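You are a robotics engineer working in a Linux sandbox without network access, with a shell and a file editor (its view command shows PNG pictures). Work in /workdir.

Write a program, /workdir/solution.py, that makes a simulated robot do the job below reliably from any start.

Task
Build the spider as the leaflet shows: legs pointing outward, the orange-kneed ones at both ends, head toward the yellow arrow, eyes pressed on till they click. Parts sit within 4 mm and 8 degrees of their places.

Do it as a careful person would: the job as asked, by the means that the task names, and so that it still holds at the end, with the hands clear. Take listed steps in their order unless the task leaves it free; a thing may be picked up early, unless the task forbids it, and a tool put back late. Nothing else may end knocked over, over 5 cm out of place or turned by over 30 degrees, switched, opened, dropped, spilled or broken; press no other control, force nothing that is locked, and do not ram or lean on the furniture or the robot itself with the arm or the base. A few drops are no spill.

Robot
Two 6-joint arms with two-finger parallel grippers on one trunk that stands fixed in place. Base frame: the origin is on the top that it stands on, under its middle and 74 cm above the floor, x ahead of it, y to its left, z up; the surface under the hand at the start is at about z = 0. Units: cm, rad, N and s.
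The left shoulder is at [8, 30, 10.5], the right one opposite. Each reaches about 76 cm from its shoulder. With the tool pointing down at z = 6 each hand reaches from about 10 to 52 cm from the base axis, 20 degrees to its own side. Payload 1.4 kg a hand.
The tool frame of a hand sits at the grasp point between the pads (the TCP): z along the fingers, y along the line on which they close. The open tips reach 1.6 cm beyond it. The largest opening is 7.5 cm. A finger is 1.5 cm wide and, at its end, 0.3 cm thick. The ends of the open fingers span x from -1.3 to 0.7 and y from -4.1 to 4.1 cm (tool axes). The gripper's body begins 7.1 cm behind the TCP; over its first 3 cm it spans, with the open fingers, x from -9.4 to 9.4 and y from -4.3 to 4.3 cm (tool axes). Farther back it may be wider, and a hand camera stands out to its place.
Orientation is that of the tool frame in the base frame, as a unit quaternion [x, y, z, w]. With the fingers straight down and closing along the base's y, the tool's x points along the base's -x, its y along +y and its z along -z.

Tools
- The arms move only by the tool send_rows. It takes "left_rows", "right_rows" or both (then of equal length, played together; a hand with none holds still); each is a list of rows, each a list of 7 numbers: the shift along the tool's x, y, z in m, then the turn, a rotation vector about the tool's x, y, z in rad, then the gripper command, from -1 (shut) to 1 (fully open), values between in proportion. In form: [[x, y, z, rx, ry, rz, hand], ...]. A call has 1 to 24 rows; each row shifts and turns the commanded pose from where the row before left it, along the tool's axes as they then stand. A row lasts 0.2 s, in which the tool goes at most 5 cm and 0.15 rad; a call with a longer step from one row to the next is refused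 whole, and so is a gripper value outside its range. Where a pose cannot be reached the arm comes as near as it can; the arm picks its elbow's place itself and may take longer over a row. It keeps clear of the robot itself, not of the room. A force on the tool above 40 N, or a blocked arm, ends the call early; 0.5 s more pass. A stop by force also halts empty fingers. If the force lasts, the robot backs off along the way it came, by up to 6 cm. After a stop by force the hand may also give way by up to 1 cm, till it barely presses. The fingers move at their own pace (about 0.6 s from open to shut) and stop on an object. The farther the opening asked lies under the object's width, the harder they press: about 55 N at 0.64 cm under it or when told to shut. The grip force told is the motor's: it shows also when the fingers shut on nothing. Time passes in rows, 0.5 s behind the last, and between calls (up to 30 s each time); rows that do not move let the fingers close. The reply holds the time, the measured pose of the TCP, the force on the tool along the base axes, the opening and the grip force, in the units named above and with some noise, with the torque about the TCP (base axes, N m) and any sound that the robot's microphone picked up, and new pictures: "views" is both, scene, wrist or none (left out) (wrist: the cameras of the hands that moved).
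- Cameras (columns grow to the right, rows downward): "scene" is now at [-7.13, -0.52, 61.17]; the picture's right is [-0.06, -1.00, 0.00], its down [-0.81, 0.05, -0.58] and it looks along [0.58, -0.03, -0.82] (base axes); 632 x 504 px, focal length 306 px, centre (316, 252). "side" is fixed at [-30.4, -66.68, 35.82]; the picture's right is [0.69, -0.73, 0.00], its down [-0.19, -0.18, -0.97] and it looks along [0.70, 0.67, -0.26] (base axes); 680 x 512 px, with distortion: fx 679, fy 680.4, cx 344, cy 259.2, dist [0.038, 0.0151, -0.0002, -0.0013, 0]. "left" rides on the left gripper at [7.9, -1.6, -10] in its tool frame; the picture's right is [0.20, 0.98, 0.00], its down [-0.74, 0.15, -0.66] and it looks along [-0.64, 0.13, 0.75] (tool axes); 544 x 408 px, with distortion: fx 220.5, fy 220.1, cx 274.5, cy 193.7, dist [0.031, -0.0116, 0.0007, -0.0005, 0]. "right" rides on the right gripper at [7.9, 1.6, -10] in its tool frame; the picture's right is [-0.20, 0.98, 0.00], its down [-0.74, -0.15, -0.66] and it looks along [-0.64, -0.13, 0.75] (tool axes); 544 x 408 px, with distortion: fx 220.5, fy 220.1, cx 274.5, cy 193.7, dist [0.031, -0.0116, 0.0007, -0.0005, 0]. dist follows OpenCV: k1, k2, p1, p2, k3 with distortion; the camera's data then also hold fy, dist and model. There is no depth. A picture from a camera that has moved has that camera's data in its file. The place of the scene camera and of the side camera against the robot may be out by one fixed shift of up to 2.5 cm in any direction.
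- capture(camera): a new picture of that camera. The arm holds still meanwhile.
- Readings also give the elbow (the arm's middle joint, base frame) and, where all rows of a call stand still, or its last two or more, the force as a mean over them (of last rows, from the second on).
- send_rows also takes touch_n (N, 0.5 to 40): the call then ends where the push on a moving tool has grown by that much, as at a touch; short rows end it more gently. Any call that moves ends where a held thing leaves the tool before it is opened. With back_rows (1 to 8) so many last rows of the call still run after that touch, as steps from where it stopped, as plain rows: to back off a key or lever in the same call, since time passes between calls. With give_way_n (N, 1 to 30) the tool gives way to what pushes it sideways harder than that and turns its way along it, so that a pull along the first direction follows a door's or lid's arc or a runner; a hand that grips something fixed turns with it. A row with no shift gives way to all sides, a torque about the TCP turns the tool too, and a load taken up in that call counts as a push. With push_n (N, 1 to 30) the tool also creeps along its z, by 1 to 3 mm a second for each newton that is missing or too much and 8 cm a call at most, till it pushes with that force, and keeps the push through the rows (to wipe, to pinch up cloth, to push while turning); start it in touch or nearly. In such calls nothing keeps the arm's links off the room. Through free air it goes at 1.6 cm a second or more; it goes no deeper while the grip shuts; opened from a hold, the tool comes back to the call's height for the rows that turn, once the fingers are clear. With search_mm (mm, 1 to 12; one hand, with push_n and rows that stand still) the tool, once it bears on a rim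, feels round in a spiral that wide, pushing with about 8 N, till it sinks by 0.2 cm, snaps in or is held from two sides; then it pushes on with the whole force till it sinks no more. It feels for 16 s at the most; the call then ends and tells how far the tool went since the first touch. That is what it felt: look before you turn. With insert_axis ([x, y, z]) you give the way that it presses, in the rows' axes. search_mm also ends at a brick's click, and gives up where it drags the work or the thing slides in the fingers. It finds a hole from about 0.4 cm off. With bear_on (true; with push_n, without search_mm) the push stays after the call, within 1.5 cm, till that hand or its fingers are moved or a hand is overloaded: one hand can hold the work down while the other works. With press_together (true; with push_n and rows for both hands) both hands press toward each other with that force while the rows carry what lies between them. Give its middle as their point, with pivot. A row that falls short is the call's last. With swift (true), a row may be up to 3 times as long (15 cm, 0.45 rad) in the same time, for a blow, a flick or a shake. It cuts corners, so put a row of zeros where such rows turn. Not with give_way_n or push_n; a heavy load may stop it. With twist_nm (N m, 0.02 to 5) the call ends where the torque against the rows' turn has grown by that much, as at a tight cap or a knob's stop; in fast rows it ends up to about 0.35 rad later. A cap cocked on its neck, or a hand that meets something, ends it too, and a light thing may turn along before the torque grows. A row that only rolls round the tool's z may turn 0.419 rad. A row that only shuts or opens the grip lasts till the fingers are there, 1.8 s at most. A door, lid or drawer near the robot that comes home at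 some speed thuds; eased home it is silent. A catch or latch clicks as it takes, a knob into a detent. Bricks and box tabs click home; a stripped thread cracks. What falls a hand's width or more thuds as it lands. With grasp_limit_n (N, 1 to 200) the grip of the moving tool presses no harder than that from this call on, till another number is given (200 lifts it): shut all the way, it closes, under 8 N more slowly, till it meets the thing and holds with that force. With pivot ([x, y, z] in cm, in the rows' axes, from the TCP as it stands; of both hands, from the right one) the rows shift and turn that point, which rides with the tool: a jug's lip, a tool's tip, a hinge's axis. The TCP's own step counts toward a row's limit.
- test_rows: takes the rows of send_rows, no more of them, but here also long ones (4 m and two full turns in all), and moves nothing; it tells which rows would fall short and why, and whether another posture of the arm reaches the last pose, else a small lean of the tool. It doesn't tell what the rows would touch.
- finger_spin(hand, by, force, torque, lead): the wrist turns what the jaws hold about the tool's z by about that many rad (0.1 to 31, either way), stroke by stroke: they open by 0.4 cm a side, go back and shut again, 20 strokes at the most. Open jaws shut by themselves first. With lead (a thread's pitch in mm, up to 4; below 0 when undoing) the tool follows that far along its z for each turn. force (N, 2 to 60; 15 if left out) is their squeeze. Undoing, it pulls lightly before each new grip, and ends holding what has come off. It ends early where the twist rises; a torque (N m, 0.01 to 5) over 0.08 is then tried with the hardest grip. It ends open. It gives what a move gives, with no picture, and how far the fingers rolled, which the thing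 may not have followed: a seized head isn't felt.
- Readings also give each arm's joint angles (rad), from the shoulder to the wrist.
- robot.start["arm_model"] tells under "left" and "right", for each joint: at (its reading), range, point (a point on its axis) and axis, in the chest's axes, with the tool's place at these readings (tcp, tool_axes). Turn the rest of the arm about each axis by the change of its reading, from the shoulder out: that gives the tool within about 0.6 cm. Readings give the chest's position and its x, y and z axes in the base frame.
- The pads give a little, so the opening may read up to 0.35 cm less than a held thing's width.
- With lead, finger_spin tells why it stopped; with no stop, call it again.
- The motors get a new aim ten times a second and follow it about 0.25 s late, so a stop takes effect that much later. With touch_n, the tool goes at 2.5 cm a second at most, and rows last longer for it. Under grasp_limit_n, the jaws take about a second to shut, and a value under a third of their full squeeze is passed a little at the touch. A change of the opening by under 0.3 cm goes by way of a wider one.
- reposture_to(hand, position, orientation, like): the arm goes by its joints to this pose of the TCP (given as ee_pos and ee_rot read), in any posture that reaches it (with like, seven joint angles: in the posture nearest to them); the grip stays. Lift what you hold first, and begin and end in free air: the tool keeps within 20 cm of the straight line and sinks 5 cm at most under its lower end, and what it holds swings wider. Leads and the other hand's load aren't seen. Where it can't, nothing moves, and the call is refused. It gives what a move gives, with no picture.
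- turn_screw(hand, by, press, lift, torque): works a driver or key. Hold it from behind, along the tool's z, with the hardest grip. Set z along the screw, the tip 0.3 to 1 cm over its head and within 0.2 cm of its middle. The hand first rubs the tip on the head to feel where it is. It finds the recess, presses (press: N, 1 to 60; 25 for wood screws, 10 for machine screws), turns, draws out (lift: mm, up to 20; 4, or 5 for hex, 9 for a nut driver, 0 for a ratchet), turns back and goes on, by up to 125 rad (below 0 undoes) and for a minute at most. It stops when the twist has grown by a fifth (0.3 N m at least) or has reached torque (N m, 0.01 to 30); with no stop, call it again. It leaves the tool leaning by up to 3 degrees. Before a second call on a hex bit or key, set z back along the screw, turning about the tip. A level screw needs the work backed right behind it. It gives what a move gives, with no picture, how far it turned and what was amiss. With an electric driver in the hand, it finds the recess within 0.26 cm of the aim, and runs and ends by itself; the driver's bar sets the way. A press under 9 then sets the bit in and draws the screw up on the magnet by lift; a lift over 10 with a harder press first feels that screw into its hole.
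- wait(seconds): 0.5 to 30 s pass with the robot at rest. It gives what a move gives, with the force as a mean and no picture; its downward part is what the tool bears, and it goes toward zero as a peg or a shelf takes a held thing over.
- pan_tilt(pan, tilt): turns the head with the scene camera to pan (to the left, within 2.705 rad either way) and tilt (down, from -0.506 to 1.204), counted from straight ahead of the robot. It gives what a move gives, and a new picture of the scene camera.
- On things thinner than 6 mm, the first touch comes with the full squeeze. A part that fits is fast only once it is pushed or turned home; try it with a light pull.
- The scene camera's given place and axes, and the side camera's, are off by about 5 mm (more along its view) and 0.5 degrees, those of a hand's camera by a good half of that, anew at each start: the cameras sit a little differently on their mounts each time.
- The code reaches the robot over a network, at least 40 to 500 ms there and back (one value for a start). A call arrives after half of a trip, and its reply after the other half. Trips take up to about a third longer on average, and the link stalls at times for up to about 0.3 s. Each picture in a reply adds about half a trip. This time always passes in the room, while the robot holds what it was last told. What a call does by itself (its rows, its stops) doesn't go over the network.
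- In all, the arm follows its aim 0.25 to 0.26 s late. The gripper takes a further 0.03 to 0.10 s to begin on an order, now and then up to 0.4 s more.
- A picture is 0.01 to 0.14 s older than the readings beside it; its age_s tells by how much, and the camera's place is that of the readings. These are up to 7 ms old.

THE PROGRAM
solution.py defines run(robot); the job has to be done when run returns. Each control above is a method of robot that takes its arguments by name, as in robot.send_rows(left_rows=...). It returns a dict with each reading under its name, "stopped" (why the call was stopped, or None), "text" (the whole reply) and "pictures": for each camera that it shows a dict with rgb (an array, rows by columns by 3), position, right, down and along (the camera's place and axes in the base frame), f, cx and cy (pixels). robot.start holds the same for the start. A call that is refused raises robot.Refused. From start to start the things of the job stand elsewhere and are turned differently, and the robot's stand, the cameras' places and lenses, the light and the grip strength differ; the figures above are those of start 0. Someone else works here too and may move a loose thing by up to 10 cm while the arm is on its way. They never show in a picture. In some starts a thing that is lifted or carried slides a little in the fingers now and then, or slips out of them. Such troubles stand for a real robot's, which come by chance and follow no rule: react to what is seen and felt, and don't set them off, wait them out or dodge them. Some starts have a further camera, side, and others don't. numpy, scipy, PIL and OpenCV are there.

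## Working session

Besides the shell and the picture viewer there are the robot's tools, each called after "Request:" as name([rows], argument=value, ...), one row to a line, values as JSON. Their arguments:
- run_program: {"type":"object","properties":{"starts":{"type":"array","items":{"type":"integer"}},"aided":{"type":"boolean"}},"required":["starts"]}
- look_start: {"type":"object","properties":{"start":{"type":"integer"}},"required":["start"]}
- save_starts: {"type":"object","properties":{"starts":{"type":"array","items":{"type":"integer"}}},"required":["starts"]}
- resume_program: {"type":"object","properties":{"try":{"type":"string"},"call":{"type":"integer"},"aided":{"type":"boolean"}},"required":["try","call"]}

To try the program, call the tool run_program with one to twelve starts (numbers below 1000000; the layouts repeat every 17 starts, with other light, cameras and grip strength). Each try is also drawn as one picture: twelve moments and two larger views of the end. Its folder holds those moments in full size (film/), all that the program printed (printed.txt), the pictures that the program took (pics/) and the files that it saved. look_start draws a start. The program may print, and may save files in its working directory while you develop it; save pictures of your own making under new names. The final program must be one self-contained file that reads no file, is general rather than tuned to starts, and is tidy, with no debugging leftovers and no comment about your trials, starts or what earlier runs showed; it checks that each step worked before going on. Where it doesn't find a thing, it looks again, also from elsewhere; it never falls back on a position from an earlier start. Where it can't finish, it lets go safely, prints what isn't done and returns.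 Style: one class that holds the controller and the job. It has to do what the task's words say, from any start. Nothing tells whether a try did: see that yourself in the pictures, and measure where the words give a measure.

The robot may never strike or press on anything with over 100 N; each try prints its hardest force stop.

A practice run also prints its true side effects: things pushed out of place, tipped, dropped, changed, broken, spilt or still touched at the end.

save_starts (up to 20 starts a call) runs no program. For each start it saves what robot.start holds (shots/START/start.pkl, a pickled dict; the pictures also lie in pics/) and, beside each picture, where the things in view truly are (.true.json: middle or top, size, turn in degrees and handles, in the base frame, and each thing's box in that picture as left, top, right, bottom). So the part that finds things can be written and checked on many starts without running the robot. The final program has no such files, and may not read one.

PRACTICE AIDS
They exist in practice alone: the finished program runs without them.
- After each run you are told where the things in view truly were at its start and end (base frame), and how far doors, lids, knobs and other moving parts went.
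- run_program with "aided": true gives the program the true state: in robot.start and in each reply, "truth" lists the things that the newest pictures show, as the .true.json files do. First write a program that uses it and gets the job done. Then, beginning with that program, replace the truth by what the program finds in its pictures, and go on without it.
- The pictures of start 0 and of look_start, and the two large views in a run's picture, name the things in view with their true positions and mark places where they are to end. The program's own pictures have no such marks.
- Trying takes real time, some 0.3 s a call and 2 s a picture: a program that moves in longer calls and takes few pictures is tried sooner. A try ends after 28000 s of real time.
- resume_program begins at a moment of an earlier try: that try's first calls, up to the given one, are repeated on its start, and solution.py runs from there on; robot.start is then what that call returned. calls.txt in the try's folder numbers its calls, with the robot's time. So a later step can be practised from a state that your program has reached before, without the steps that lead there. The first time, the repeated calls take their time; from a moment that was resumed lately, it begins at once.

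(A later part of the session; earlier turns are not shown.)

```bash
cd /workdir/src; cat e_motion.py
```

```text
    # -------------------------------------------------------------------------- kinematics

    def make_arm(self, name):
        """An arm's measures. Its joints are counted as yaw, shoulder, elbow, wrist pitch, wrist yaw and roll."""
        start, used = self.robot.start, [0, 1, 3, 4, 5, 6]
        model, chest = start["arm_model"][name], np.array(start["chest position"])
        point, axis = np.array(model["point"])[used] + chest, np.array(model["axis"])[used]
        tool = frame(Rotation.from_matrix(np.array(model["tool_axes"]).T).as_matrix(), model["tcp"] + chest)
        wrist = point[4] + axis[4] * ((point[5] - point[4]) @ axis[4])
        arm = Record(name=name, side=np.sign(point[0, 1]), base=np.r_[point[0, :2], point[1, 2]],
                     crank=norm(point[1, :2] - point[0, :2]), lengths=norm(np.diff([*point[1:4], wrist], axis=0), axis=1),
                     overhang=(tool[:3, 3] - wrist) @ tool[:3, :3], bias=np.zeros(6), slack=np.zeros(6),
                     seat=np.eye(4), sightings=[], claimed=[], part=None, grip=None, width=WIDE, synced=False)
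        level = unit(np.cross([0, 0, 1], point[1] - point[0]))
        senses = [[0, 0, 1], level, level, level, np.cross(level, wrist - point[3]), tool[:3, 2]]
        travel = np.array(model["range"])[used] - np.array(model["at"])[used, None]
        limits = self.joints(arm, tool)[:, None] + np.sign((axis * senses).sum(1))[:, None] * travel
        arm.low, arm.high = limits.min(1) + 0.14, limits.max(1) - 0.14
        arm.low[2] = max(arm.low[2], 0.3)
        arm.aim = self.read_joints(arm)
        arm.mount = arm.given_mount = inverse(self.forward(arm, arm.aim)) @ self.camera_pose(start["pictures"][name])
        lens = arm.mount[:3, 3] + (1, 0, -1)
        arm.spheres = np.r_[HAND_SPHERES, beads((0, 0, -12), lens, 1.6, 1.6, 5)[:-1], [[*lens, 2.4]]]
        return arm

    @staticmethod
    def spine(arm, q):
        """The arm's foot, shoulder, elbow and two wrist joints."""
        slopes, zero = np.cumsum(q[..., 1:4], -1), np.zeros(q.shape[:-1] + (1,))
        out = np.cumsum(np.concatenate([zero, zero + arm.crank, arm.lengths * np.sin(slopes)], -1), -1)
        up = np.cumsum(np.concatenate([zero - 8, zero + 8, arm.lengths * np.cos(slopes)], -1), -1)
        points = arm.base + np.stack([out * np.cos(q[..., :1]), out * np.sin(q[..., :1]), up], -1)
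        return points @ arm.seat[:3, :3].T + arm.seat[:3, 3]

    def forward(self, arm, q):
        angles = np.degrees(q)
        pose = (arm.seat @ turn("z", angles[..., 0]) @ turn("y", angles[..., 1:4].sum(-1))
                @ turn("x", angles[..., 4]) @ turn("z", angles[..., 5]))
        pose[..., :3, 3] = self.spine(arm, q)[..., -1, :] + pose[..., :3, :3] @ arm.overhang
        return pose

    @staticmethod
    def joints(arm, pose):
        """The joint angles for poses of the tool; NaN where they are too far away."""
        pose = inverse(arm.seat) @ pose
        wrist = pose[..., :3, 3] - pose[..., :3, :3] @ arm.overhang - arm.base
        yaw = np.arctan2(wrist[..., 1], wrist[..., 0])
        hand = turn("z", -np.degrees(yaw)) @ pose
        pitch = (np.arctan2(hand[..., 0, 2], hand[..., 2, 2]) + 0.5) % (2 * np.pi) - 0.5
        upper, fore, last = arm.lengths
        out = norm(wrist[..., :2], axis=-1) - arm.crank - last * np.sin(pitch)
        up = wrist[..., 2] - last * np.cos(pitch)
        bend = (out ** 2 + up ** 2 - upper ** 2 - fore ** 2) / (2 * upper * fore)
        elbow = np.arccos(np.where(np.abs(bend) <= 1, bend, np.nan))
        shoulder = np.arctan2(out, up) - np.arctan2(fore * np.sin(elbow), upper + fore * bend)
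        return np.stack([yaw, shoulder, elbow, pitch - shoulder - elbow, -np.arcsin(np.clip(hand[..., 1, 2], -1, 1)),
                         np.arctan2(hand[..., 1, 0], hand[..., 1, 1])], -1)

    @staticmethod
    def leeway(arm, q):
        """How far the joints are from their limits; below zero where a posture can't be taken."""
        return np.nan_to_num(np.minimum(q - arm.low, arm.high - q).min(-1), nan=-1)

    def read_joints(self, arm):
        rot = Rotation.from_quat(self.readings[arm.name + "_ee_rot"]).as_matrix()
        return self.joints(arm, arm.seat @ frame(rot, self.readings[arm.name + "_ee_pos"]))

    def posture(self, arm):
        return self.read_joints(arm) + arm.bias + arm.slack

    def tool(self, arm):
        return self.forward(arm, self.posture(arm))

    def opening(self, arm):
        return self.readings[arm.name + "_opening"]

    def other(self, arm):
        return self.arms[arm is self.arms[0]]

    # --------------------------------------------------------------------------- free room

    @staticmethod
    def finger_spheres(width):
        finger = FINGER_SPHERES + (0, width / 2, 0, 0)
        return np.r_[finger, finger * (1, -1, 1, 1)]

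    def link_spheres(self, arm, q):
        """Spheres round the links, from the foot to the wrist."""
        places = np.array([0, 0.5, 1, 1.2, 1.4, 1.6, 1.8, 2, 2.2, 2.4, 2.6, 2.8, 3, 3.5, 4])
        radii = np.array([4.6, 4.6, 5, 4, 4, 4, 4.5, 6.5, 6, 5, 4.5, 4.5, 4.8, 5, 4.8])
        centres = np.maximum(1 - np.abs(places[:, None] - np.arange(5)), 0) @ self.spine(arm, q)
        return np.concatenate([centres, np.broadcast_to(radii[:, None], centres.shape[:-1] + (1,))], -1)

    @staticmethod
    def load_spheres(arm):
        return moved(arm.grip, arm.part.shape.spheres) if arm.part else np.zeros((0, 4))

    def arm_spheres(self, arm, q):
        hand = np.r_[self.finger_spheres(self.opening(arm)), arm.spheres, self.load_spheres(arm)]
        return np.r_[self.link_spheres(arm, q), moved(self.forward(arm, q), hand)]

    def part_spheres(self, without=None):
        lying = [moved(part.pose, part.shape.spheres) for part in self.parts
                 if part is not without and all(arm.part is not part for arm in self.arms)]
        return np.vstack(lying + [np.zeros((0, 4))])

    def robot_boxes(self, plate=2.1):
        """The camera's mast and the arms' foot plates, as poses and half sizes."""
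        return [(shift(x=-3), (6.5, 3.5, 80)), (np.eye(4), (5, 5, 2))] + [
            (arm.seat @ shift(*arm.base[:2]), (3.8, 10.3, plate)) for arm in self.arms]

    def boxes(self):
        """All that stands fixed, as poses and half sizes."""
        board = [(15, 11.5, BOARD_TOP), (10.5, 16, BOARD_TOP), (13.2, 14.2, BOARD_TOP), (3.1, 2.8, 5.2), (2.3, 4.3, 5.2)]
        return ([(self.board, half) for half in board] + self.robot_boxes()
                + [(self.board @ socket @ shift(z=-1.1), (1.1, 1.1, 1.1)) for socket in (ABDOMEN_SOCKET, HEAD_SOCKET)]
                + [(stand @ pose, half) for side, stand in self.stands.items() for pose, half in STAND_BOXES[side]])

    @staticmethod
    def gap(spheres, others):
        """For each set of spheres, the least gap to some other spheres, up to FAR."""
        flat = spheres.reshape(-1, 4)
        gaps = np.full(len(flat), FAR)
        for start in range(0, len(others), 32):
            group = others[start:start + 32]
            low, high = (group[:, :3] - group[:, 3:]).min(0), (group[:, :3] + group[:, 3:]).max(0)
            near = np.maximum(low - flat[:, :3], flat[:, :3] - high).max(1) - flat[:, 3] < FAR
            apart = (cdist(flat[near, :3], group[:, :3]) - group[:, 3]).min(1) - flat[near, 3]
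            gaps[near] = np.minimum(gaps[near], apart)
        return gaps.reshape(spheres.shape[:-1]).min(-1, initial=FAR)

    def fixed_gap(self, spheres):
        """For each set of spheres, the least gap to the table and to all that stands on it but the parts."""
        flat = spheres.reshape(-1, 4)
        x, y, z, radius = flat.T
        aside = np.abs(y - self.board[1, 3])
        leaflet = max(self.board[0, 3] + 16.5, 52) + 0.25 * np.minimum(z, 30) + np.clip(aside - 28, 0, 3) - x
        gaps = np.minimum(z, leaflet)
        gaps = np.minimum(gaps, np.max([62 - aside, z - 35, 44 - x], axis=0))
        cells = np.clip(np.rint(flat[:, :3] - MAP_CORNER).astype(int), 0, MAP_SIZE - 1)
        gaps = np.minimum(gaps, np.hypot(np.maximum(self.clutter[tuple(cells.T)], 0), np.maximum(z - MAP_SIZE[2], 0)))
        low = np.flatnonzero((z - radius < 5.2 + FAR) | (x - radius < 4 + FAR))
        for pose, half in self.boxes():
            beyond = np.abs((flat[low, :3] - pose[:3, 3]) @ pose[:3, :3]) - half
            gaps[low] = np.minimum(gaps[low], norm(np.maximum(beyond, 0), axis=1) + np.minimum(beyond.max(1), 0))
        return (gaps - radius).reshape(spheres.shape[:-1]).min(-1, initial=FAR)

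    @staticmethod
    def finger_gap(tools, width, spheres, tips):
        """For each pose of the tool, the least gap between its fingers and some spheres, counted so many times at the tips."""
        x, y, z, radius = np.moveaxis(moved(inverse(tools), spheres), -1, 0)
        low, high, thick = (np.interp(-z, -FINGER[:, 0], column) for column in FINGER.T[1:])
        past_rim = np.max([x - high, np.clip(0.8 + 0.07 * z, 0.45, 0.7) * (low - x), z - FINGER[0, 0], FINGER[-1, 0] - z], axis=0)
        past_face = np.maximum(width / 2 - np.abs(y), 0.93 * (np.abs(y) - width / 2 - thick))
        gaps = np.hypot(np.maximum(past_rim, 0), np.maximum(past_face, 0)) - radius
        return (gaps * np.where(z > 0.3, tips, 1)).min(-1, initial=FAR)

    def room(self, arm, q, obstacles, width=None):
        """For each posture, the least gap round the arm, its hand and its load. For a grasp with the fingers at
        some width there is no load, and the fingertips may come three times as close."""
        width, load, tips = (self.opening(arm), self.load_spheres(arm), 1) if width is None else (width, np.zeros((0, 4)), 3)
        tools, links = self.forward(arm, q), self.link_spheres(arm, q)
        fingers = self.finger_spheres(width)
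        ends, roots = (moved(tools, fingers[(fingers[:, 2] > 0.3) == end]) for end in (True, False))
        body = moved(tools, np.r_[arm.spheres, load])
        hand = np.concatenate([body, roots, ends], 1)
        own = norm(hand[:, :, None, :3] - links[:, None, :6, :3], axis=-1) - hand[:, :, 3:] - links[:, None, :6, 3]
        body = np.concatenate([body, links[:, 4:]], 1)
        off_axis = (links[:, -1, :2] - arm.base[:2])[:, None] @ np.stack([np.cos(q[:, :1]), np.sin(q[:, :1])], 1) - 7
        return np.min([own.min((1, 2)), off_axis.ravel(), self.gap(body, obstacles), self.finger_gap(tools, width, obstacles, tips),
                       self.fixed_gap(np.concatenate([body, roots], 1)), tips * self.fixed_gap(ends)], axis=0)

    def obstacles(self, arm, without=None):
        other = self.other(arm)
        taken = [self.arm_spheres(other, q) + (0, 0, 0, 3) for q in (self.posture(other), *other.claimed)]
        return np.vstack([self.part_spheres(without), *taken])

    def sweep(self, arm, a, b):
        """Roughly how far the hand's outermost points go between two postures."""
        return norm((b - a) * (40, 40, 35, 25, 20, 15), axis=-1)

    def find_path(self, arm, goal):
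        """Postures that lead clear of everything to a goal: two random trees, grown till they meet."""
        start, obstacles = self.posture(arm), self.obstacles(arm)
        ends = np.array([start, goal])
        end_room = self.room(arm, ends, obstacles)

        def advance(a, b):
            steps = np.linspace(a, b, int(self.sweep(arm, a, b) / 1.5) + 2)
            away = self.sweep(arm, steps[:, None], ends)
            needed = np.minimum((end_room - 0.15 + 0.08 * away).min(1), 1.5)
            for first in range(0, len(steps), 16):
                blocked = self.room(arm, steps[first:first + 16], obstacles) < needed[first:first + 16]
                if blocked.any():
                    return steps[max(first + blocked.argmax() - 2, 0)], False
            return b, True

        if advance(start, goal)[1]:
            return [goal]
        trees = [[[start]], [[goal]]]
        for attempt in range(300):
            around = (self.rest(arm), ends[attempt % 2], ends.mean(0))[attempt // 2 % 3]
            target = np.clip(around + self.random.normal(size=6) * self.random.uniform(0.1, 0.7), arm.low, arm.high)
            for tree in (trees[attempt % 2], trees[1 - attempt % 2]):
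                branch = min(tree, key=lambda way: self.sweep(arm, way[-1], target))
                target, arrived = advance(branch[-1], target)
                tree.append(branch + [target])
            if arrived:
                ahead, path = trees[0][-1][1:] + trees[1][-1][-2::-1], [start]
                while ahead:
                    skip = next((k for k in range(len(ahead) - 1, 0, -1) if advance(path[-1], ahead[k])[1]), 0)
                    path.append(ahead[skip])
                    ahead = ahead[skip + 1:]
                return path[1:]
        raise RuntimeError(f"no free way for the {arm.name} arm")

    # ------------------------------------------------------------------------------ moving

    def send(self, arm, aims, **options):
        """Plays one row for each posture that the motors are to aim at. Raises where the robot stops short."""
        for first in range(0, len(aims), 24):
            chunk = np.array([arm.aim, *aims[first:first + 24]])
            poses = self.forward(arm, chunk)
            steps = untwist(inverse(poses[:-1]) @ poses[1:]) * np.repeat([0.01, 1], 3)
            rows = np.c_[steps, np.full(len(steps), 2 * arm.width / WIDE - 1)].tolist()
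            self.readings = self.robot.send_rows(**{arm.name + "_rows": rows}, **options)
            arm.aim = chunk[-1]
            text = self.readings["text"]
            self.clicks += "click" in text
            if self.readings["stopped"] or "out of reach" in text or "would meet" in text:
                arm.aim, arm.synced = self.read_joints(arm), False
                raise RuntimeError(f"the {arm.name} arm stopped: {self.readings['stopped'] or 'out of reach'}")

    def follow(self, arm, path, pace=3.5, rest=1):
        """Goes through postures at so many cm a row, starting and ending softly."""
        corners = np.array([arm.aim, *(np.array(path) - arm.bias - arm.slack)])
        fine = np.vstack([np.linspace(a, b, 30, endpoint=False) for a, b in zip(corners, corners[1:])] + [corners[-1]])
        poses = self.forward(arm, fine)
        steps = untwist(inverse(poses[:-1]) @ poses[1:])
        cost = np.max([norm(steps[:, :3], axis=1) / pace, norm(steps[:, 3:], axis=1) / min(0.135, pace / 12),
                       np.abs(np.diff(fine, axis=0)).max(1) / 0.2], axis=0)
        clock = np.r_[0, np.cumsum(cost + 1e-9)]
        speeds = np.r_[0.4, np.ones(int(clock[-1])), 0.55, 0.2]
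        ticks = np.r_[np.cumsum(speeds) / speeds.sum(), np.ones(rest)] * clock[-1]
        self.send(arm, np.stack([np.interp(ticks, clock, joint) for joint in fine.T], -1))

    def travel(self, arm, goal):
        self.follow(arm, self.find_path(arm, goal), pace=3 if arm.part else 4)
        if not arm.synced and self.room(arm, goal[None], self.obstacles(arm))[0] > 1:
            self.sync(arm)

    def sync(self, arm):
        """Sets the motors' aim outright, since rows only ever shift it."""
        pose = inverse(arm.seat) @ self.forward(arm, arm.aim)
        self.readings = self.robot.reposture_to(
            hand=arm.name, position=pose[:3, 3].tolist(), like=list(self.readings[arm.name + "_joint angles"]),
            orientation=Rotation.from_matrix(pose[:3, :3]).as_quat().tolist())
        arm.synced = True

    def aimed(self, arm):
        return self.forward(arm, arm.aim + arm.bias + arm.slack)

    def line(self, arm, pose, count):
        """So many postures that take the tool straight to a pose."""
        start = self.aimed(arm)
        path = self.joints(arm, start @ twist(np.linspace(0, 1, count + 1)[1:, None] * untwist(inverse(start) @ pose)))
        if self.leeway(arm, path).min() < -0.1:
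            raise RuntimeError(f"the {arm.name} arm can't go straight there")
        return path

    def slide(self, arm, pose, pace=1.0, rest=1):
        self.follow(arm, self.line(arm, pose, 6), pace, rest)

    def ease(self, arm, pose, calm=7):
        """Goes slowly straight to a pose. The joints rock on the way, and ever less for so many rows at its
        end, so that friction doesn't keep them off their aim."""
        way = untwist(inverse(self.aimed(arm)) @ pose)
        path = self.line(arm, pose, int(norm(way[:3]) / 0.5 + norm(way[3:]) / 0.05) + 2)
        swings = np.r_[np.ones(len(path)), np.linspace(0.9, 0, calm)]
        swings[::2] *= -1
        self.send(arm, np.r_[path, np.tile(path[-1], (calm, 1))] - arm.bias - arm.slack + np.outer(swings, ROCKING))

    def settle(self, arm):
        self.ease(arm, self.aimed(arm))

    def set_fingers(self, arm, width, **options):
        arm.width = float(np.clip(width, 0, WIDE))
        self.send(arm, [arm.aim] * 2, **options)

    @staticmethod
    def rest(arm):
        """A folded posture with the hand high above the table."""
        return np.radians([0, -25, 88, 80, 0, 0])

    def park(self, arm):
        if self.sweep(arm, self.posture(arm), self.rest(arm)) > 4:
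            self.travel(arm, self.rest(arm))

    def raise_arms(self):
        """Takes both hands straight up from where they start, then folds the arms."""
        for arm in self.arms:
            self.slide(arm, shift(z=3) @ self.tool(arm) @ turn("y", -8), pace=2, rest=0)
            self.slide(arm, shift(x=-3, z=9) @ self.tool(arm) @ turn("y", -25), pace=3, rest=0)
            arm.width = AJAR
            self.follow(arm, [self.rest(arm)])
            self.sync(arm)

    def face(self, arm, target, distance, earlier=(), steep=(30, 70), part=None, merit=lambda q: 0):
        """Aims a hand's camera at a point from about that far and that steeply, past all that is in the way,
        and from another side than some earlier pictures."""
        toward = unit(self.random.normal(size=(12000, 3)) + (0, 0, -0.9))
        stretch, spin, down, aside = self.random.uniform((0, 0, 15, -30), (1, 360, 27, 30), (len(toward), 4)).T
        lenses = target - distance * (0.9 + 1.3 * stretch[:, None] ** 2) * toward
        cameras = frame(pointing(toward), lenses) @ turn("z", spin) @ turn("x", -down) @ turn("y", aside)
        q = self.joints(arm, cameras @ inverse(arm.mount))
        usable = self.leeway(arm, q) > 0.05
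        q, lenses, toward, stretch = q[usable], lenses[usable], toward[usable], stretch[usable]
        slope = np.degrees(np.arcsin(-toward[:, 2]))
        cost = self.sweep(arm, q, self.posture(arm)) / 100 + 3 * stretch ** 2 + np.abs(slope - np.clip(slope, *steep)) / 5
        for view in earlier:
            cost += 3 * np.exp(-(angle(toward, target - view.pose[:3, 3]) / 45) ** 2)
        links = self.link_spheres(arm, q)[:, :8]
        along = np.clip(((target - links[..., :3]) * toward[:, None]).sum(-1), 0, distance)[..., None]
        cost += 5 * (norm(target - along * toward[:, None] - links[..., :3], axis=-1) < links[..., 3] + 1).any(1)
        if part:
            things = self.surroundings(part) + self.arm_things(self.other(arm), arm.name)
            for point in moved(part.pose, part.shape.spheres[:10, :3]):
                cost += 8 * (trace(point, unit(lenses - point), things)[0] >= 0) / len(part.shape.spheres[:10])
        self.take_posture(arm, q[np.argsort(cost - merit(q))])

    def look_over(self, arm, cells, earlier):
        """The picture that adds most to what some earlier ones show of some points above the table."""
        q = self.random.uniform(arm.low + 0.05, arm.high - 0.05, (20000, 6))
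        cameras = self.forward(arm, q) @ arm.mount
        upper_half = (cameras @ turn("x", 22))[:, 2, 2]
        usable = (upper_half < -0.72) & (cameras[:, 2, 3] > 22) & (np.abs(q[:, 0]) < 1.5) & (q[:, 1:4].sum(1) > 1.5)
        q, cameras = q[usable], cameras[usable]
        sights = cells - cameras[:, None, :3, 3]
        x, y, z = np.moveaxis(sights @ cameras[:, :3, :3], -1, 0)
        gain = ((np.abs(x) < 1.1 * z) & (-0.8 * z < y) & (y < -0.15 * z)) / (1 + (norm(sights, axis=-1) / 38) ** 4)
        gain *= np.clip(-unit(sights)[..., 2] - 0.35, 0, 0.4)
        for view in earlier:
            shown = self.at(view.clear, self.project(view, cells)) != UNSEEN
            sharp = shown / (1 + (norm(cells - view.pose[:3, 3], axis=1) / 42) ** 4)
            gain *= 1 - sharp * (0.45 + 0.5 * np.exp(-(angle(sights, cells - view.pose[:3, 3]) / 30) ** 2))
        self.take_posture(arm, q[np.argsort(-gain.sum(1) / (200 + self.sweep(arm, q, self.posture(arm))))])
        return self.look(arm)

    def take_posture(self, arm, postures):
        """Goes to the first of some postures that has room."""
        obstacles = self.obstacles(arm)
        for batch in np.array_split(postures, len(postures) // 40 + 1):
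            free = batch[self.room(arm, batch, obstacles) > 1.8]
            if len(free):
                return self.travel(arm, free[0])
        raise RuntimeError(f"the {arm.name} hand finds no place to look from")
```

```bash
cd /workdir/src; cat f_parts.py
```

```text
    # ------------------------------------------------------------------------ seeing parts

    def surroundings(self, part):
        things = [(other.pose, other.shape.solids) for other in self.parts if other is not part]
        things += [(stand, STAND_SOLIDS[side]) for side, stand in self.stands.items()]
        return things + [(self.board, BOARD_SOLIDS), (np.eye(4), self.fixtures)]

    def outline(self, view, shape, pose):
        """Points on the outline of each solid of a shape, their outward normals in the picture and their solids."""
        points, normals, owners = [], [], []
        for number, piece in enumerate(shape.solids):
            pixels = self.project(view, moved(pose, piece.corners))
            ring = cv2.convexHull(pixels.astype(np.float32), returnPoints=False)[:, 0]
            ring = np.r_[ring, ring[0]]
            sides = np.diff(pixels[ring], axis=0)
            length = np.r_[0, np.cumsum(norm(sides, axis=1) + 1e-6)]
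            count = int(np.clip(length[-1] / 3, 6, 70))
            places = (np.arange(count) + 0.5) * length[-1] / count
            points.append(np.stack([np.interp(places, length, column) for column in piece.corners[ring].T], -1))
            normals.append(unit(sides[np.searchsorted(length, places) - 1])[:, ::-1] * (1, -1))
            owners.append(np.full(count, number))
        return np.vstack(points), np.vstack(normals), np.concatenate(owners)

    def showing_edges(self, view, part, pose):
        """The points of the outline where an edge must show, the colour on one side and the normal away from it."""
        points, normals, owners = self.outline(view, part.shape, pose)
        pixels = self.project(view, moved(pose, points))
        probes = np.r_[pixels - normals, pixels + 1.2 * normals, pixels + 3.5 * normals]
        things = [(pose, part.shape.solids)] + self.surroundings(part) + view.robot
        thing, piece, (inner, outer, farther) = trace(view.pose[:3, 3], self.rays(view, probes), things).reshape(3, 3, -1)
        usable = (thing[0] == 0) & (piece[0] == owners) & (self.at(view.labels, probes).reshape(3, -1) != UNSEEN).all(0)
        usable &= (outer != inner) & (farther != inner) & (outer != UNSEEN) & (farther != UNSEEN)
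        usable &= (inner != PALE) | (outer == farther)
        normals[inner == PALE] *= -1
        return points[usable], normals[usable], np.where(inner == PALE, outer, inner)[usable]

    def match_edges(self, view, pixels, normals, colours, reach):
        """How far along its normal each point is from the edge of its colour, and whether there is such an edge."""
        offsets = np.arange(-reach - 3, reach + 3.1, 0.5)
        across = pixels[:, None] + offsets[:, None] * normals[:, None]
        labels, wanted = self.at(view.labels, across), colours[:, None]
        same = 1.0 * ((labels == wanted) | (labels == ORANGE) & (wanted == RED))
        ends = ndimage.correlate1d(same, np.r_[np.ones(4), np.zeros(3), -np.ones(4)] / 4, mode="nearest")
        profile = np.stack([self.between(view.rgb[..., k], across) for k in range(3)], -1)
        profile = np.concatenate([profile, 1.5 * np.diff(profile)], -1)
        steepness = norm(ndimage.gaussian_filter1d(profile, 1.4, axis=1, order=1), axis=-1)
        ends[colours == WOOD] = (steepness[colours == WOOD] > view.grain) & (np.abs(offsets) < 3)
        gaps, value = self.peak(steepness, np.maximum(ends - 0.3, 0) * np.sqrt(steepness), offsets)
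        return gaps, value > 0.5

    def fit(self, part, pose, views, doubt=(2, 2, 2, 0.4, 0.4, 0.4), reaches=(7, 4, 2)):
        """Lays a part's outline on the edges in some pictures. Gives the pose and, for each picture, the
        numbers of the outline's points that met their edge and of those that should have."""
        expected, slides = pose, np.zeros((len(views), 2))
        for reach in reaches:
            edges = [(view, *self.showing_edges(view, part, pose)) for view in views]
            for _ in range(2):
                matches, tally = [], []
                for (view, points, normals, colours), slide in zip(edges, slides):
                    pixels = self.project(view, moved(pose, points)) + slide
                    gaps, found = self.match_edges(view, pixels, normals, colours, reach)
                    scale = view.focal[0] / norm(view.pose[:3, 3] - pose[:3, 3])
                    matches.append((view, points[found], normals[found], (gaps + normals @ slide)[found], view.play * scale))
                    tally.append(((found & (np.abs(gaps) < 0.7 + 0.04 * scale)).sum(), len(found)))
                pose, slides = self.adjust(pose, matches, expected, doubt, 0.5 + reach / 5, part.shape.centre)
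        return pose, np.array(tally)

    @staticmethod
    def agreement(tally):
        return tally[:, 0].sum() / (tally[:, 1].sum() + 12)

    def telling(self, views, part):
        """The pictures that show a part, the best first."""
        points = moved(part.pose, part.shape.spheres[:, :3])
        worth = [np.mean(self.at(view.clear, self.project(view, points)) != UNSEEN) / norm(view.pose[:3, 3] - points[0])
                 for view in views]
        return [views[i] for i in np.argsort(worth)[::-1] if worth[i] > 0][:6]

    def identify(self, part, views):
        """Finds out how a part lies whose middle is roughly known. Tells how well that agrees with the pictures."""
        shape = part.shape
        poses = [part.pose]
        if shape in LEGS:
            knee = frame(pos=shape.solids[2].centre) @ turn("y", -8)
            poses.append(part.pose @ knee @ turn("z", 180) @ inverse(knee))
        else:
            rots = (turn("z", np.arange(0, 360, 36))[:, None] @ shape.lies).reshape(-1, 4, 4)[:, :3, :3]
            poses += list(frame(rots, moved(part.pose, shape.centre)) @ frame(pos=-shape.centre))
        for used, reaches, keep in ((3, (7,), 20), (6, (5, 3), 4), (6, (3, 2), 1)):
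            fits = sorted((self.fit(part, pose, views[:used], reaches=reaches) for pose in poses),
                          key=lambda fit: -self.agreement(fit[1]))
            poses = [pose for pose, _ in fits[:keep]]
        pose, tally = fits[0]
        if np.radians(angle(pose[:3, 2], UP)) * shape.radius < 0.33:
            pose = frame(pointing(UP, pose[:3, 1]), moved(pose, shape.centre)[0]) @ frame(pos=-shape.centre)
        elif shape is EYE:
            pose = frame(pointing(pose[:3, 2], UP), pose[:3, 3])
        part.pose = pose
        return self.agreement(tally) * ((tally[:, 0] > 6).sum() > 1)

    def colour_fields(self, views, low, high):
        """For black, red and bare ground: a grid of half centimetres with the share of the pictures that
        show this colour there, where no known thing accounts for it."""
        xs, ys, zs = (np.arange(a, b, 0.5) for a, b in zip(low, high))
        counts = np.zeros((4, len(xs), len(ys), len(zs)), np.uint8)
        things = [(part.pose, part.shape.solids) for part in self.parts]
        for view in views:
            known = self.covered(view, things + [(self.board, BOARD_SOLIDS[1:]), (np.eye(4), self.fixtures)], step=2)
            eyes = self.covered(view, [thing for thing in things if thing[1] is EYE.solids])
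            labels = np.where(np.where(view.clear == RED, eyes, known), np.uint8(UNSEEN), view.clear)
            for k in np.flatnonzero(zs > 0):
                seen = self.at(labels, self.project(view, lattice(xs, ys, zs[k]))).reshape(len(xs), -1)
                counts[..., k] += np.array([(seen == DARK) | (seen == ORANGE), seen == RED,
                                            (seen == WOOD) | (seen == PURPLE), seen != UNSEEN])
        counts[:, [0, -1]] = counts[:, :, [0, -1]] = 0
        return dict(zip((DARK, RED, WOOD), counts[:3] / (counts[3] + np.float32(0.8))))

    def guesses(self, shape, fields, low, lying):
        """Yields parts where their shape best fills the fields of colour, as they lie by themselves or anyhow."""
        field = fields[shape.colour].copy()

        def cells(poses, points):
            index = np.rint(2 * (moved(poses, points) - low)).astype(int)
            return tuple(np.moveaxis(np.clip(index, 0, np.array(field.shape) - 1), -1, 0))

        def score(poses, count=None):
            return (field[cells(poses, shape.core[:count])].mean(1)
                    + 0.6 * fields[WOOD][cells(poses, shape.halo[:count])].mean(1))

        seeds = low + 0.5 * np.argwhere((field > 0.55) & (ndimage.uniform_filter(fields[WOOD], 13) > 0.15))
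        stock = []
        for _ in range(12 if len(seeds) else 0):
            poses = turn("z", self.random.uniform(0, 360, 10000)) @ self.random.choice(shape.lies, 10000)
            if not lying:
                poses = twist(self.random.normal(size=(10000, 6)) * (0, 0, 4, 0.7, 0.7, 0)) @ poses
            anchors = (poses @ frame(pos=self.random.choice(shape.core, 10000)))[:, :3, 3]
            steps = self.random.choice(seeds, 10000) - anchors
            poses = (frame(pos=steps) @ poses)[np.abs(steps[:, 2] - 0.8) < (1.2 if lying else 9)]
            stock.append(poses[np.argsort(-score(poses, 16))[:200]])
        while stock:
            best = np.concatenate([poses[np.argsort(-score(poses))[:6]] for poses in stock])
            poses, values = self.climb(score, best, np.repeat([0.6, 1.2 / shape.radius], 3), shape.centre, 20)
            if values[0] < 0.65:
                return
            part = Record(shape=shape, pose=poses[0], studied=False)
            yield part
            field[cells(poses[0], shape.bulk)] = 0
            if self.parts and self.parts[-1] is part:
                field[cells(part.pose, shape.bulk)] = fields[shape.colour][cells(part.pose, shape.bulk)] = 0

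    def discover(self, views, low, high, lying, closely):
        """Looks in some pictures for the missing parts between two corners, and closely at doubtful ones if asked."""
        for shape in filter(self.missing, (EYE, ABDOMEN, LONG_LEG, SHORT_LEG, HEAD)):
            guesses = self.guesses(shape, self.colour_fields(views, low, high), low, lying)
            for part in islice(guesses, self.missing(shape) + (6 if shape in LEGS and not closely else 2)):
                telling = self.telling(views, part)
                agreement = self.identify(part, telling) if telling else 0
                if self.gap(moved(part.pose, shape.spheres), self.part_spheres()) > -0.7 and (
                        agreement > (0.5 if shape is EYE else 0.62) or closely and agreement > 0.2 and self.study(part)):
                    self.parts.append(part)
                if not self.missing(shape):
                    break

    def study(self, part):
        """Looks closely at a part from several sides. Tells whether it is there."""
        pose, middle = part.pose, moved(part.pose, part.shape.centre)[0]
        arm = min(self.arms, key=lambda arm: norm(arm.base - middle))
        self.park(self.other(arm))
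        views = []
        for count, enough in ((3, 0.72), (5, 0.5)):
            while len(views) < count:
                self.face(arm, middle, 10.5 + 1.3 * part.shape.radius, views, (35, 55), part)
                views.append(self.look(arm))
            self.dump("study", views, part)  #DEV
            part.studied = self.identify(part, views) > enough
            if part.studied:
                break
            part.pose = pose
        return part.studied

    def missing(self, shape):
        return sum(step.shape is shape for step in self.steps) - sum(part.shape is shape for part in self.parts)

    def find_stands(self):
        """A stand is wherever legs stand in a row beside the board."""
        for side in (1, -1):
            legs = np.array([part.pose for part in self.parts if part.shape in LEGS and part.pose[2, 2] > 0.95
                             and side * (part.pose[1, 3] - self.board[1, 3]) > 15])
            if len(legs) > 3 or len(legs) and side not in self.stands:
                ends = legs[np.argsort(legs[:, 1, 3])[[0, -1]], :2, 3]
                across = np.r_[ends[1] - ends[0], 0] + legs[:, :3, 1].mean(0)
                self.stands[side] = frame(pointing(UP, across), [*ends.mean(0), 0])

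    def map_clutter(self, views):
        """Marks as free the room through which the bare table was seen, and that round the things of the job."""
        points = lattice(*map(np.arange, MAP_SIZE)) + MAP_CORNER
        bare, seen = np.zeros((2, len(points)))
        for view in views:
            pixels = self.project(view, points)
            shown = self.at(view.clear, pixels) != UNSEEN
            bare += shown & (self.at(cv2.blur((view.clear == WOOD).astype(np.float32), (5, 5)), pixels) > 0.6)
            seen += shown
        free = (bare > np.minimum(0.4 * seen, 1)) | (beyond_board(moved(inverse(self.board), points)) < 3)
        for stand in self.stands.values():
            free |= (np.abs(moved(inverse(stand), points)[:, :2]) < (19, 11.5)).all(1)
        for pose, half in self.robot_boxes():
            free |= (np.abs(points - pose[:3, 3]) < np.add(half, (5, 5, 20))).all(1)
        self.free |= free.reshape(MAP_SIZE)
        for *centre, radius in self.part_spheres():
            low, high = (np.maximum(np.rint(centre - MAP_CORNER + reach), 0).astype(int) for reach in (-radius - 2, radius + 3))
            self.free[tuple(map(slice, low, high))] = True
        self.clutter = ndimage.distance_transform_edt(self.free | (ndimage.uniform_filter(1.0 * self.free, 3) > 0.87)) - 0.5

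    def survey(self, near=None):
        """Looks over the work area, or round a point, for missing parts and for things that are in the way."""
        middle, half = ((29, self.board[1, 3]), (27, 50)) if near is None else (near[:2], (13, 13))
        low, high = np.r_[np.subtract(middle, half), -0.25], np.r_[np.add(middle, half), 14]
        cells = lattice(*(np.arange(a + 3, b, 5) for a, b in zip(low[:2], high)), [3])
        views = []
        for arm in self.arms:
            for _ in range(round((15 if near is None else 6) * np.clip(0.5 + cells[:, 1] * arm.side / 40, 0, 1).mean())):
                self.park(self.other(arm))
                views.append(self.look_over(arm, cells, views))
        self.dump("survey", views, low, high)  #DEV
        for lying, closely in ((True, False), (False, False), (True, True), (False, True)):
            self.discover(views, low, high, lying, closely)
            self.find_stands()
            self.map_clutter(views)
            if len(self.parts) == len(self.steps):
                return
```

```bash
cd /workdir/src; cat g_plan.py h_job.py x_dev.py x_res0.py x_t.py
```

```text
    # ---------------------------------------------------------------------------- planning

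    def holds(self, part, pose, among=True, grips=None):
        """For each arm and grasp, how awkward it is to take or leave a part in a pose; infinite if impossible."""
        grips = grips or part.shape
        tools = pose @ grips.grasps
        stages = np.stack([tools, tools @ shift(z=-BACK / 2), tools @ shift(z=-BACK), shift(z=part.shape.peg + LIFT) @ tools])
        costs = np.full((2, len(tools)), np.inf)
        for arm, cost, wanted in zip(self.arms, costs, np.broadcast_to(among, costs.shape)):
            rows = np.flatnonzero(wanted & (tools[:, 2, 2] < 0.05))
            q = self.joints(arm, stages[:, rows])
            leeway = np.minimum(self.leeway(arm, q), 1.1 - np.nan_to_num(np.abs(q - q[0]).max(-1))).min(0)
            room, obstacles = np.where(leeway > 0.02, FAR, -1), self.obstacles(arm, part)
            for width in np.unique(grips.widths):
                for stage in q:
                    left = (room > 0) & (grips.widths[rows] == width)
                    if left.any():
                        room[left] = np.minimum(room[left], self.room(arm, stage[left], obstacles, width + LET_GO) - 0.15)
            fits, rows = room > 0, rows[room > 0]
            cost[rows] = (grips.costs[rows] + 10 * np.exp(-room[fits] / 0.35) + 5 * np.exp(-leeway[fits] / 0.15)
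                          + 3 * (1 + tools[rows, 2, 2]))
        return costs

    def stops(self, part, goal, count):
        """Poses in which a part can be put down on the way to its goal: on bare, level places and in the stands."""
        shape = part.shape
        places = (part.pose + goal)[:2, 3] / 2 + self.random.normal(size=(1500, 2)) * 12
        poses = shift(*places.T) @ turn("z", self.random.uniform(0, 360, 1500)) @ self.random.choice(shape.rests, 1500)
        spread = moved(poses, shape.spheres[:, :3])[:, :, None] + oval(1, 1, 0, count=6) * (shape.spheres[:, 3].max() + 1.5)
        ground = np.zeros(spread.shape[:-1])
        for pose, half in self.boxes():
            over = (np.abs((spread - pose[:3, 3]) @ pose[:3, :2]) < half[:2]).all(-1)
            ground = np.maximum(ground, over * (pose[2, 3] + half[2]))
        low, high = ground.min((1, 2)), ground.max((1, 2))
        poses = (shift(z=high) @ poses)[(low == high) & (high <= BOARD_TOP)]
        spheres = moved(poses, shape.spheres)
        poses = poses[(self.gap(spheres, self.part_spheres(part)) > 2) & (self.fixed_gap(spheres + (0, 0, 2, 0)) > 1.5)]
        sockets = [stand @ socket @ half_turn for stand in self.stands.values() for socket in STAND_SOCKETS
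                   for half_turn in turn("z", [0, 180]) if shape in LEGS]
        return ([Record(pose=pose, socket=False) for pose in poses[:count]]
                + [Record(pose=pose, socket=True) for pose in sockets
                   if self.gap(moved(pose, shape.spheres), self.part_spheres(part)) > 1])

    def route(self, part, goal, takes, detours):
        """The first move of the easiest way to the goal, by way of at most some stops where the part is taken anew."""
        stops = [Record(pose=goal @ spin, socket=True) for spin in part.shape.spins]
        ends = len(stops)
        stops += self.stops(part, goal, detours) if detours else []
        holds = np.array([self.holds(part, stop.pose, np.isfinite(takes) | (detours > 0)) for stop in stops])
        rest = np.where(np.arange(len(stops)) < ends, 0, np.inf)
        for _ in range(5):
            onward = holds + rest[:, None, None]
            rest[ends:] = REGRASP + (holds + onward.min(0)).min((1, 2))[ends:]
        total = takes + onward
        stop, arm, grasp = np.unravel_index(total.argmin(), total.shape)
        return Record(cost=total.min(), part=part, arm=self.arms[arm], grasp=part.shape.grasps[grasp],
                      width=part.shape.widths[grasp], stop=stops[stop], last=stop < ends)

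    def plan(self, parts, goal):
        """The easiest move that brings one of some parts nearer to a goal."""
        takes = [self.holds(part, part.pose) for part in parts]
        for detours, good in ((0, 2 * REGRASP), (50, 5 * REGRASP), (150, np.inf)):
            move = min((self.route(part, goal, take, detours) for part, take in zip(parts, takes)), key=lambda move: move.cost)
            if move.cost < good:
                return move
        raise RuntimeError(f"no hand can bring the {parts[0].shape.name} to its place")

    # ---------------------------------------------------------------------------- handling

    def locate(self, part, views, doubt, tries=1):
        """Corrects a part's pose, which is good to so many cm and rad, from some pictures. Tells whether they show it."""
        doubt, pivot = np.repeat(doubt, 3), frame(pos=part.shape.centre)
        best, pose = 0, part.pose
        for spread in np.linspace(0, 3, tries):
            start = part.pose @ pivot @ twist(self.random.normal(size=6) * doubt * spread) @ inverse(pivot)
            found, tally = self.fit(part, start, views, doubt)
            if self.agreement(tally) > best + 0.03:
                best, pose = self.agreement(tally), found
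            if best > 0.7:
                break
        self.dump("locate", views, part, doubt, pose, best)  #DEV
        if best > 0.45:
            part.pose = pose
        return best > 0.45

    def forget(self, part):
        self.parts = [other for other in self.parts if other is not part]
        self.last_seen = moved(part.pose, part.shape.centre)[0]

    def pick(self, move):
        """Takes a part and lifts it, after a look at whether it is still there."""
        arm, part = move.arm, move.part
        way_in = self.joints(arm, part.pose @ move.grasp @ shift(z=[-BACK, -BACK / 2, 0]))
        spare = next((spare for spare in (1.6, 1.2, 0.9)
                      if self.room(arm, way_in, self.obstacles(arm, part), move.width + spare).min() > spare / 3), LET_GO)
        self.set_fingers(arm, move.width + spare)
        self.travel(arm, way_in[0])
        self.settle(arm)
        if not self.locate(part, [self.look(arm)], (0.12, 0.02), tries=4):
            self.forget(part)
            raise RuntimeError(f"the {part.shape.name} is no longer where it was")
        self.ease(arm, part.pose @ move.grasp)
        self.set_fingers(arm, 0)
        self.note("grip", self.opening(arm), move.width)  #DEV
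        if abs(self.opening(arm) - move.width) > 0.25 + 0.06 * move.width:
            self.let_go(arm, max(move.width, self.opening(arm)))
            self.forget(part)
            raise RuntimeError(f"the fingers have missed the {part.shape.name}")
        arm.part, arm.grip, part.width = part, inverse(move.grasp), self.opening(arm)
        self.slide(arm, shift(z=part.shape.peg + LIFT) @ part.pose @ move.grasp, 0.7)

    def let_go(self, arm, width):
        arm.part = None
        self.set_fingers(arm, width + LET_GO)
        self.ease(arm, self.aimed(arm) @ shift(z=-BACK), calm=0)

    def above(self, arm, goal, height):
        return shift(z=height) @ goal @ inverse(arm.grip)

    def track(self, arm, watchers, doubt):
        """Finds out how a part sits in the fingers."""
        views = [self.look(watcher) for watcher in watchers]
        part = arm.part
        part.pose = self.tool(arm) @ arm.grip
        if not self.locate(part, views, doubt, tries=25):
            raise RuntimeError(f"the {part.shape.name} is not to be made out in the fingers")
        arm.grip = inverse(self.tool(arm)) @ part.pose
        return views

    def insert(self, arm, goal, base=None):
        """Brings the part in the hand over its socket, under the eyes of both hands' cameras, and pushes it home."""
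        part, watcher = arm.part, self.other(arm)
        peg = part.shape.peg
        self.travel(arm, self.joints(arm, self.above(arm, goal, peg + LIFT)))
        part.pose = self.tool(arm) @ arm.grip
        arm.claimed = self.joints(arm, self.above(arm, goal, 0) @ shift(z=[0, -BACK]))
        self.watch(watcher, part, goal[:3, 3] + UP, self.tool(arm) @ arm.mount)
        arm.claimed = []
        self.track(arm, self.arms, (0.4, 0.1))
        for attempt in range(4):
            trim = np.zeros(3)
            for _ in range(3):
                self.ease(arm, frame(pos=trim) @ self.above(arm, goal, peg + 0.4))
                views = self.track(arm, self.arms, (0.2, 0.04))
                if base:
                    socket = inverse(base.pose) @ goal
                    self.locate(base, views, (0.1, 0.02))
                    goal = base.pose @ socket
                error = (shift(z=peg + 0.4) @ goal - part.pose) @ (0, 0, 0 if base else -peg, 1)
                self.note("hover", error[:3], np.degrees(untwist(inverse(goal) @ part.pose)[3:]))  #DEV
                if norm(error[:2]) < 0.15:
                    break
            self.ease(arm, self.above(arm, goal, peg - 0.8))
            lag = (self.tool(arm) - self.aimed(arm))[2, 3]
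            self.note("entered", (self.tool(arm) - self.aimed(arm))[:3, 3], self.readings[arm.name + "_ft_force"], self.clicks)  #DEV
            if lag < 0.35:
                break
        else:
            raise RuntimeError(f"the {part.shape.name} doesn't find its socket")
        clicks = self.clicks
        for push in (0.3, 0.6, 1.0, 1.5, 2.0)[:5 if base else 1]:
            self.ease(arm, self.above(arm, goal, -push))
            self.note("pushed", (self.tool(arm) - self.aimed(arm))[:3, 3], self.readings[arm.name + "_ft_force"], self.clicks)  #DEV
            if self.clicks > clicks:
                break
        self.ease(arm, self.tool(arm))
        self.track(arm, self.arms, (0.2, 0.04))
        self.note("seated", untwist(inverse(goal) @ part.pose) * np.repeat([1, 57.3], 3))  #DEV
        self.let_go(arm, part.width)
        if not self.locate(part, [self.look(arm) for arm in self.arms], (0.2, 0.04), tries=10):
            self.forget(part)
            raise RuntimeError(f"the {part.shape.name} hasn't stayed where it was put")
        self.note("left", untwist(inverse(goal) @ part.pose) * np.repeat([1, 57.3], 3))  #DEV

    def watch(self, arm, part, target, camera):
        """Takes a hand's camera to where it sees a part across the view of another camera."""
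        along = unit((target - camera[:3, 3])[:2])

        def across(q):
            return -3 * (unit((target - (self.forward(arm, q) @ arm.mount)[:, :3, 3])[:, :2]) @ along) ** 2

        self.face(arm, target, 17, steep=(25, 50), part=part, merit=across)

    def put_down(self, arm, pose):
        part = arm.part
        self.travel(arm, self.joints(arm, self.above(arm, pose, part.shape.peg + LIFT)))
        self.track(arm, [arm], (0.1, 0.03))
        self.ease(arm, self.above(arm, pose, 0))
        part.pose, part.studied = pose, False
        self.let_go(arm, part.width)

    # ----------------------------------------------------------------------------- the job

    def advance(self, step):
        """Makes one move toward getting a step of the leaflet done."""
        base = self.steps[9].part if step.shape is EYE else None
        goal = (base.pose if base else self.board) @ step.socket
        if self.missing(step.shape):
            near, self.last_seen = self.last_seen, None
            self.survey(near)
        loose = [part for part in self.parts if part.shape is step.shape and all(done.part is not part for done in self.steps)]
        if not loose:
            raise RuntimeError(f"no {step.shape.name} is to be seen")
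        for part in loose:
            if not part.studied and not (part.shape in LEGS and part.pose[2, 2] > 0.95) and not self.study(part):
                self.forget(part)
                raise RuntimeError(f"the {part.shape.name} is no longer where it was")
        for arm in self.arms:
            self.park(arm)
        move = self.plan(loose, goal)
        self.note("move", move)  #DEV
        self.pick(move)
        if move.stop.socket:
            self.insert(move.arm, move.stop.pose, base)
        else:
            self.put_down(move.arm, move.stop.pose)
        if move.last:
            step.part = move.part
        self.park(self.other(move.arm))

    def build(self):
        self.raise_arms()
        self.get_bearings()
        for step in self.steps:
            for _ in range(6):
                try:
                    self.advance(step)
                except RuntimeError as trouble:
                    print(trouble)
                    if any(arm.part for arm in self.arms):
                        return
                if step.part:
                    break


import pickle,time,copy,traceback,os
np.set_printoptions(precision=2,suppress=True,linewidth=200)
SHAPES={x.name:x for x in (*LEGS,ABDOMEN,HEAD,EYE)}
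class Pick(pickle.Pickler):
    def persistent_id(s,o):
        if isinstance(o,Record) and SHAPES.get(getattr(o,'name',None)) is o: return o.name
class Dev(SpiderBuilder):
    n=0
    def log(s,*a):
        with open('log.txt','a') as f: print('%.0f'%s.readings['time'],*a,file=f)
    def note(s,tag,*a):
        if tag=='move':
            m=a[0]; a=(m.part.shape.name,m.arm.name,'cost %.1f w%.1f'%(m.cost,m.width),m.part.pose[:3,3],'tilt %.0f'%angle(m.part.pose[:3,2],UP),'>',m.stop.pose[:3,3],'tool %.0f>%.0f'%(angle((m.part.pose@m.grasp)[:3,2],-UP),angle((m.stop.pose@m.grasp)[:3,2],-UP)),m.last)
            s.log('MOVE',*a); return
        s.log('  ',tag,*[np.round(x,2) if isinstance(x,(list,float)) else x for x in a])
    def dump(s,tag,*a):
        Dev.n+=1; d=dict(s.__dict__); d['robot']=None; d['readings']={k:v for k,v in s.readings.items() if k!='pictures'}
        d['clutter']=s.clutter.astype('f2')
        os.makedirs('dump',exist_ok=True)
        with open('dump/%03d.pkl'%Dev.n,'wb') as f: Pick(f).dump((d,(tag,)+a))
        if tag=='locate':
            v,p,_,pose,best=a; s.log('     #%d'%Dev.n,'locate',p.shape.name,'%.2f'%best,[x.play for x in v],untwist(inverse(p.pose)@pose)*np.repeat([1,57.3],3))
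        else: s.log('     #%d'%Dev.n,tag)
    def identify(s,p,v):
        a=super().identify(p,v); s.log('     identify',p.shape.name,len(v),'%.2f'%a,moved(p.pose,p.shape.centre)[0].round(1),'tilt %.0f'%angle(p.pose[:3,2],UP)); return a
    def send(s,*a,**k):
        try: super().send(*a,**k)
        finally:
            for l in s.readings['text'].split('\n'):
                if not l.startswith(('left_','right_','time','chest','head pan')) and l.strip() and 'joints allow' not in l: s.log('  TEXT',l[:300])
    def advance(s,step):
        try: super().advance(step)
        except RuntimeError as e: s.log('TROUBLE',e); s.dump('trouble'); raise
def run(robot):
    s=Dev(robot)
    try: s.build()
    except Exception: s.log(traceback.format_exc()); s.dump('crash'); print('CRASH')
    s.log('cpu',time.process_time())
class Unp(pickle.Unpickler):
    def persistent_load(s,n): return SHAPES[n]
def resume(robot,run,n):
    d,out=Unp(open(f'/workdir/runs/{run}/dump/{n:03d}.pkl','rb')).load(); s=Dev.__new__(Dev); s.__dict__=d; s.clutter=s.clutter.astype(float); s.robot=robot; return s


import pickle,time,copy,traceback,os
np.set_printoptions(precision=2,suppress=True,linewidth=200)
SHAPES={x.name:x for x in (*LEGS,ABDOMEN,HEAD,EYE)}
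class Pick(pickle.Pickler):
    def persistent_id(s,o):
        if isinstance(o,Record) and SHAPES.get(getattr(o,'name',None)) is o: return o.name
class Dev(SpiderBuilder):
    n=0
    def log(s,*a):
        with open('log.txt','a') as f: print('%.0f'%s.readings['time'],*a,file=f)
    def note(s,tag,*a):
        if tag=='move':
            m=a[0]; a=(m.part.shape.name,m.arm.name,'cost %.1f w%.1f'%(m.cost,m.width),m.part.pose[:3,3],'tilt %.0f'%angle(m.part.pose[:3,2],UP),'>',m.stop.pose[:3,3],'tool %.0f>%.0f'%(angle((m.part.pose@m.grasp)[:3,2],-UP),angle((m.stop.pose@m.grasp)[:3,2],-UP)),m.last)
            s.log('MOVE',*a); return
        s.log('  ',tag,*[np.round(x,2) if isinstance(x,(list,float)) else x for x in a])
    def dump(s,tag,*a):
        Dev.n+=1; d=dict(s.__dict__); d['robot']=None; d['readings']={k:v for k,v in s.readings.items() if k!='pictures'}
        d['clutter']=s.clutter.astype('f2')
        os.makedirs('dump',exist_ok=True)
        with open('dump/%03d.pkl'%Dev.n,'wb') as f: Pick(f).dump((d,(tag,)+a))
        if tag=='locate':
            v,p,_,pose,best=a; s.log('     #%d'%Dev.n,'locate',p.shape.name,'%.2f'%best,[x.play for x in v],untwist(inverse(p.pose)@pose)*np.repeat([1,57.3],3))
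        else: s.log('     #%d'%Dev.n,tag)
    def identify(s,p,v):
        a=super().identify(p,v); s.log('     identify',p.shape.name,len(v),'%.2f'%a,moved(p.pose,p.shape.centre)[0].round(1),'tilt %.0f'%angle(p.pose[:3,2],UP)); return a
    def send(s,*a,**k):
        try: super().send(*a,**k)
        finally:
            for l in s.readings['text'].split('\n'):
                if not l.startswith(('left_','right_','time','chest','head pan')) and l.strip() and 'joints allow' not in l: s.log('  TEXT',l[:300])
    def advance(s,step):
        try: super().advance(step)
        except RuntimeError as e: s.log('TROUBLE',e); s.dump('trouble'); raise
def run(robot):
    s=Dev(robot)
    try: s.build()
    except Exception: s.log(traceback.format_exc()); s.dump('crash'); print('CRASH')
    s.log('cpu',time.process_time())
class Unp(pickle.Unpickler):
    def persistent_load(s,n): return SHAPES[n]
def resume(robot,run,n):
    d,out=Unp(open(f'/workdir/runs/{run}/dump/{n:03d}.pkl','rb')).load(); s=Dev.__new__(Dev); s.__dict__=d; s.clutter=s.clutter.astype(float); s.robot=robot; return s
def run(robot):
    s=resume(robot,'015_start0',43); arm=s.arms[1]; goal=s.board@LEG_SOCKETS[3]; part=arm.part; rng=np.random.default_rng(2)
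    def tip():
        v=s.look(arm); return moved(inverse(goal)@v.pose@inverse(arm.mount)@arm.grip,(0,0,-1.42))[0]
    def rock(pose,a):
        path=s.line(arm,pose,4); sw=np.r_[np.ones(4),np.linspace(1,0,12)]*a/.7; sw[::2]*=-1
        s.send(arm,np.r_[path,np.tile(path[-1],(12,1))]-arm.bias-arm.slack+np.outer(sw,ROCKING))
    s.ease(arm,s.above(arm,goal,2.2)); V=s.track(arm,s.arms,(.2,.04)); arm.grip=arm.mount@inverse(V[1].pose)@part.pose
    for k in range(14):
        off=np.r_[unit(rng.normal(size=2))*(0 if k<6 else .15 if k<10 else .27),0]; G=goal@frame(pos=off); trim=np.zeros(3); out='off %s'%(10*off[:2]).round(1)
        s.slide(arm,shift(*rng.normal(size=2)*.0)@s.above(arm,goal,2.8)); s.slide(arm,shift(*rng.normal(size=2)*.4)@s.above(arm,goal,3))
        for j in range(3):
            rock(s.above(arm,G@frame(pos=trim),1.42+.45),1.1); e=tip()-off-(0,0,.45); out+=' h%s'%(10*e).round(1); trim-=.7*e
            if norm(e[:2])<.06: break
        down=s.above(arm,G@frame(pos=trim),1.42-.8); s.slide(arm,down,.3); t=tip(); out+=' LAND%s'%(10*t).round(1)
        for r in (.3,.5,.7,.9,1.1):
            if t[2]<-.35: break
            a=np.arange(12)*2*np.pi/5.3+rng.uniform(0,6); rr=r*np.r_[.5,np.ones(9),.5,0]
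            s.send(arm,s.joints(arm,shift(rr*np.cos(a),rr*np.sin(a))@down)-arm.bias-arm.slack); t=tip(); out+=' r%.1f%s'%(r,(10*t).round(1))
        s.log(' '.join(out.split()))
```

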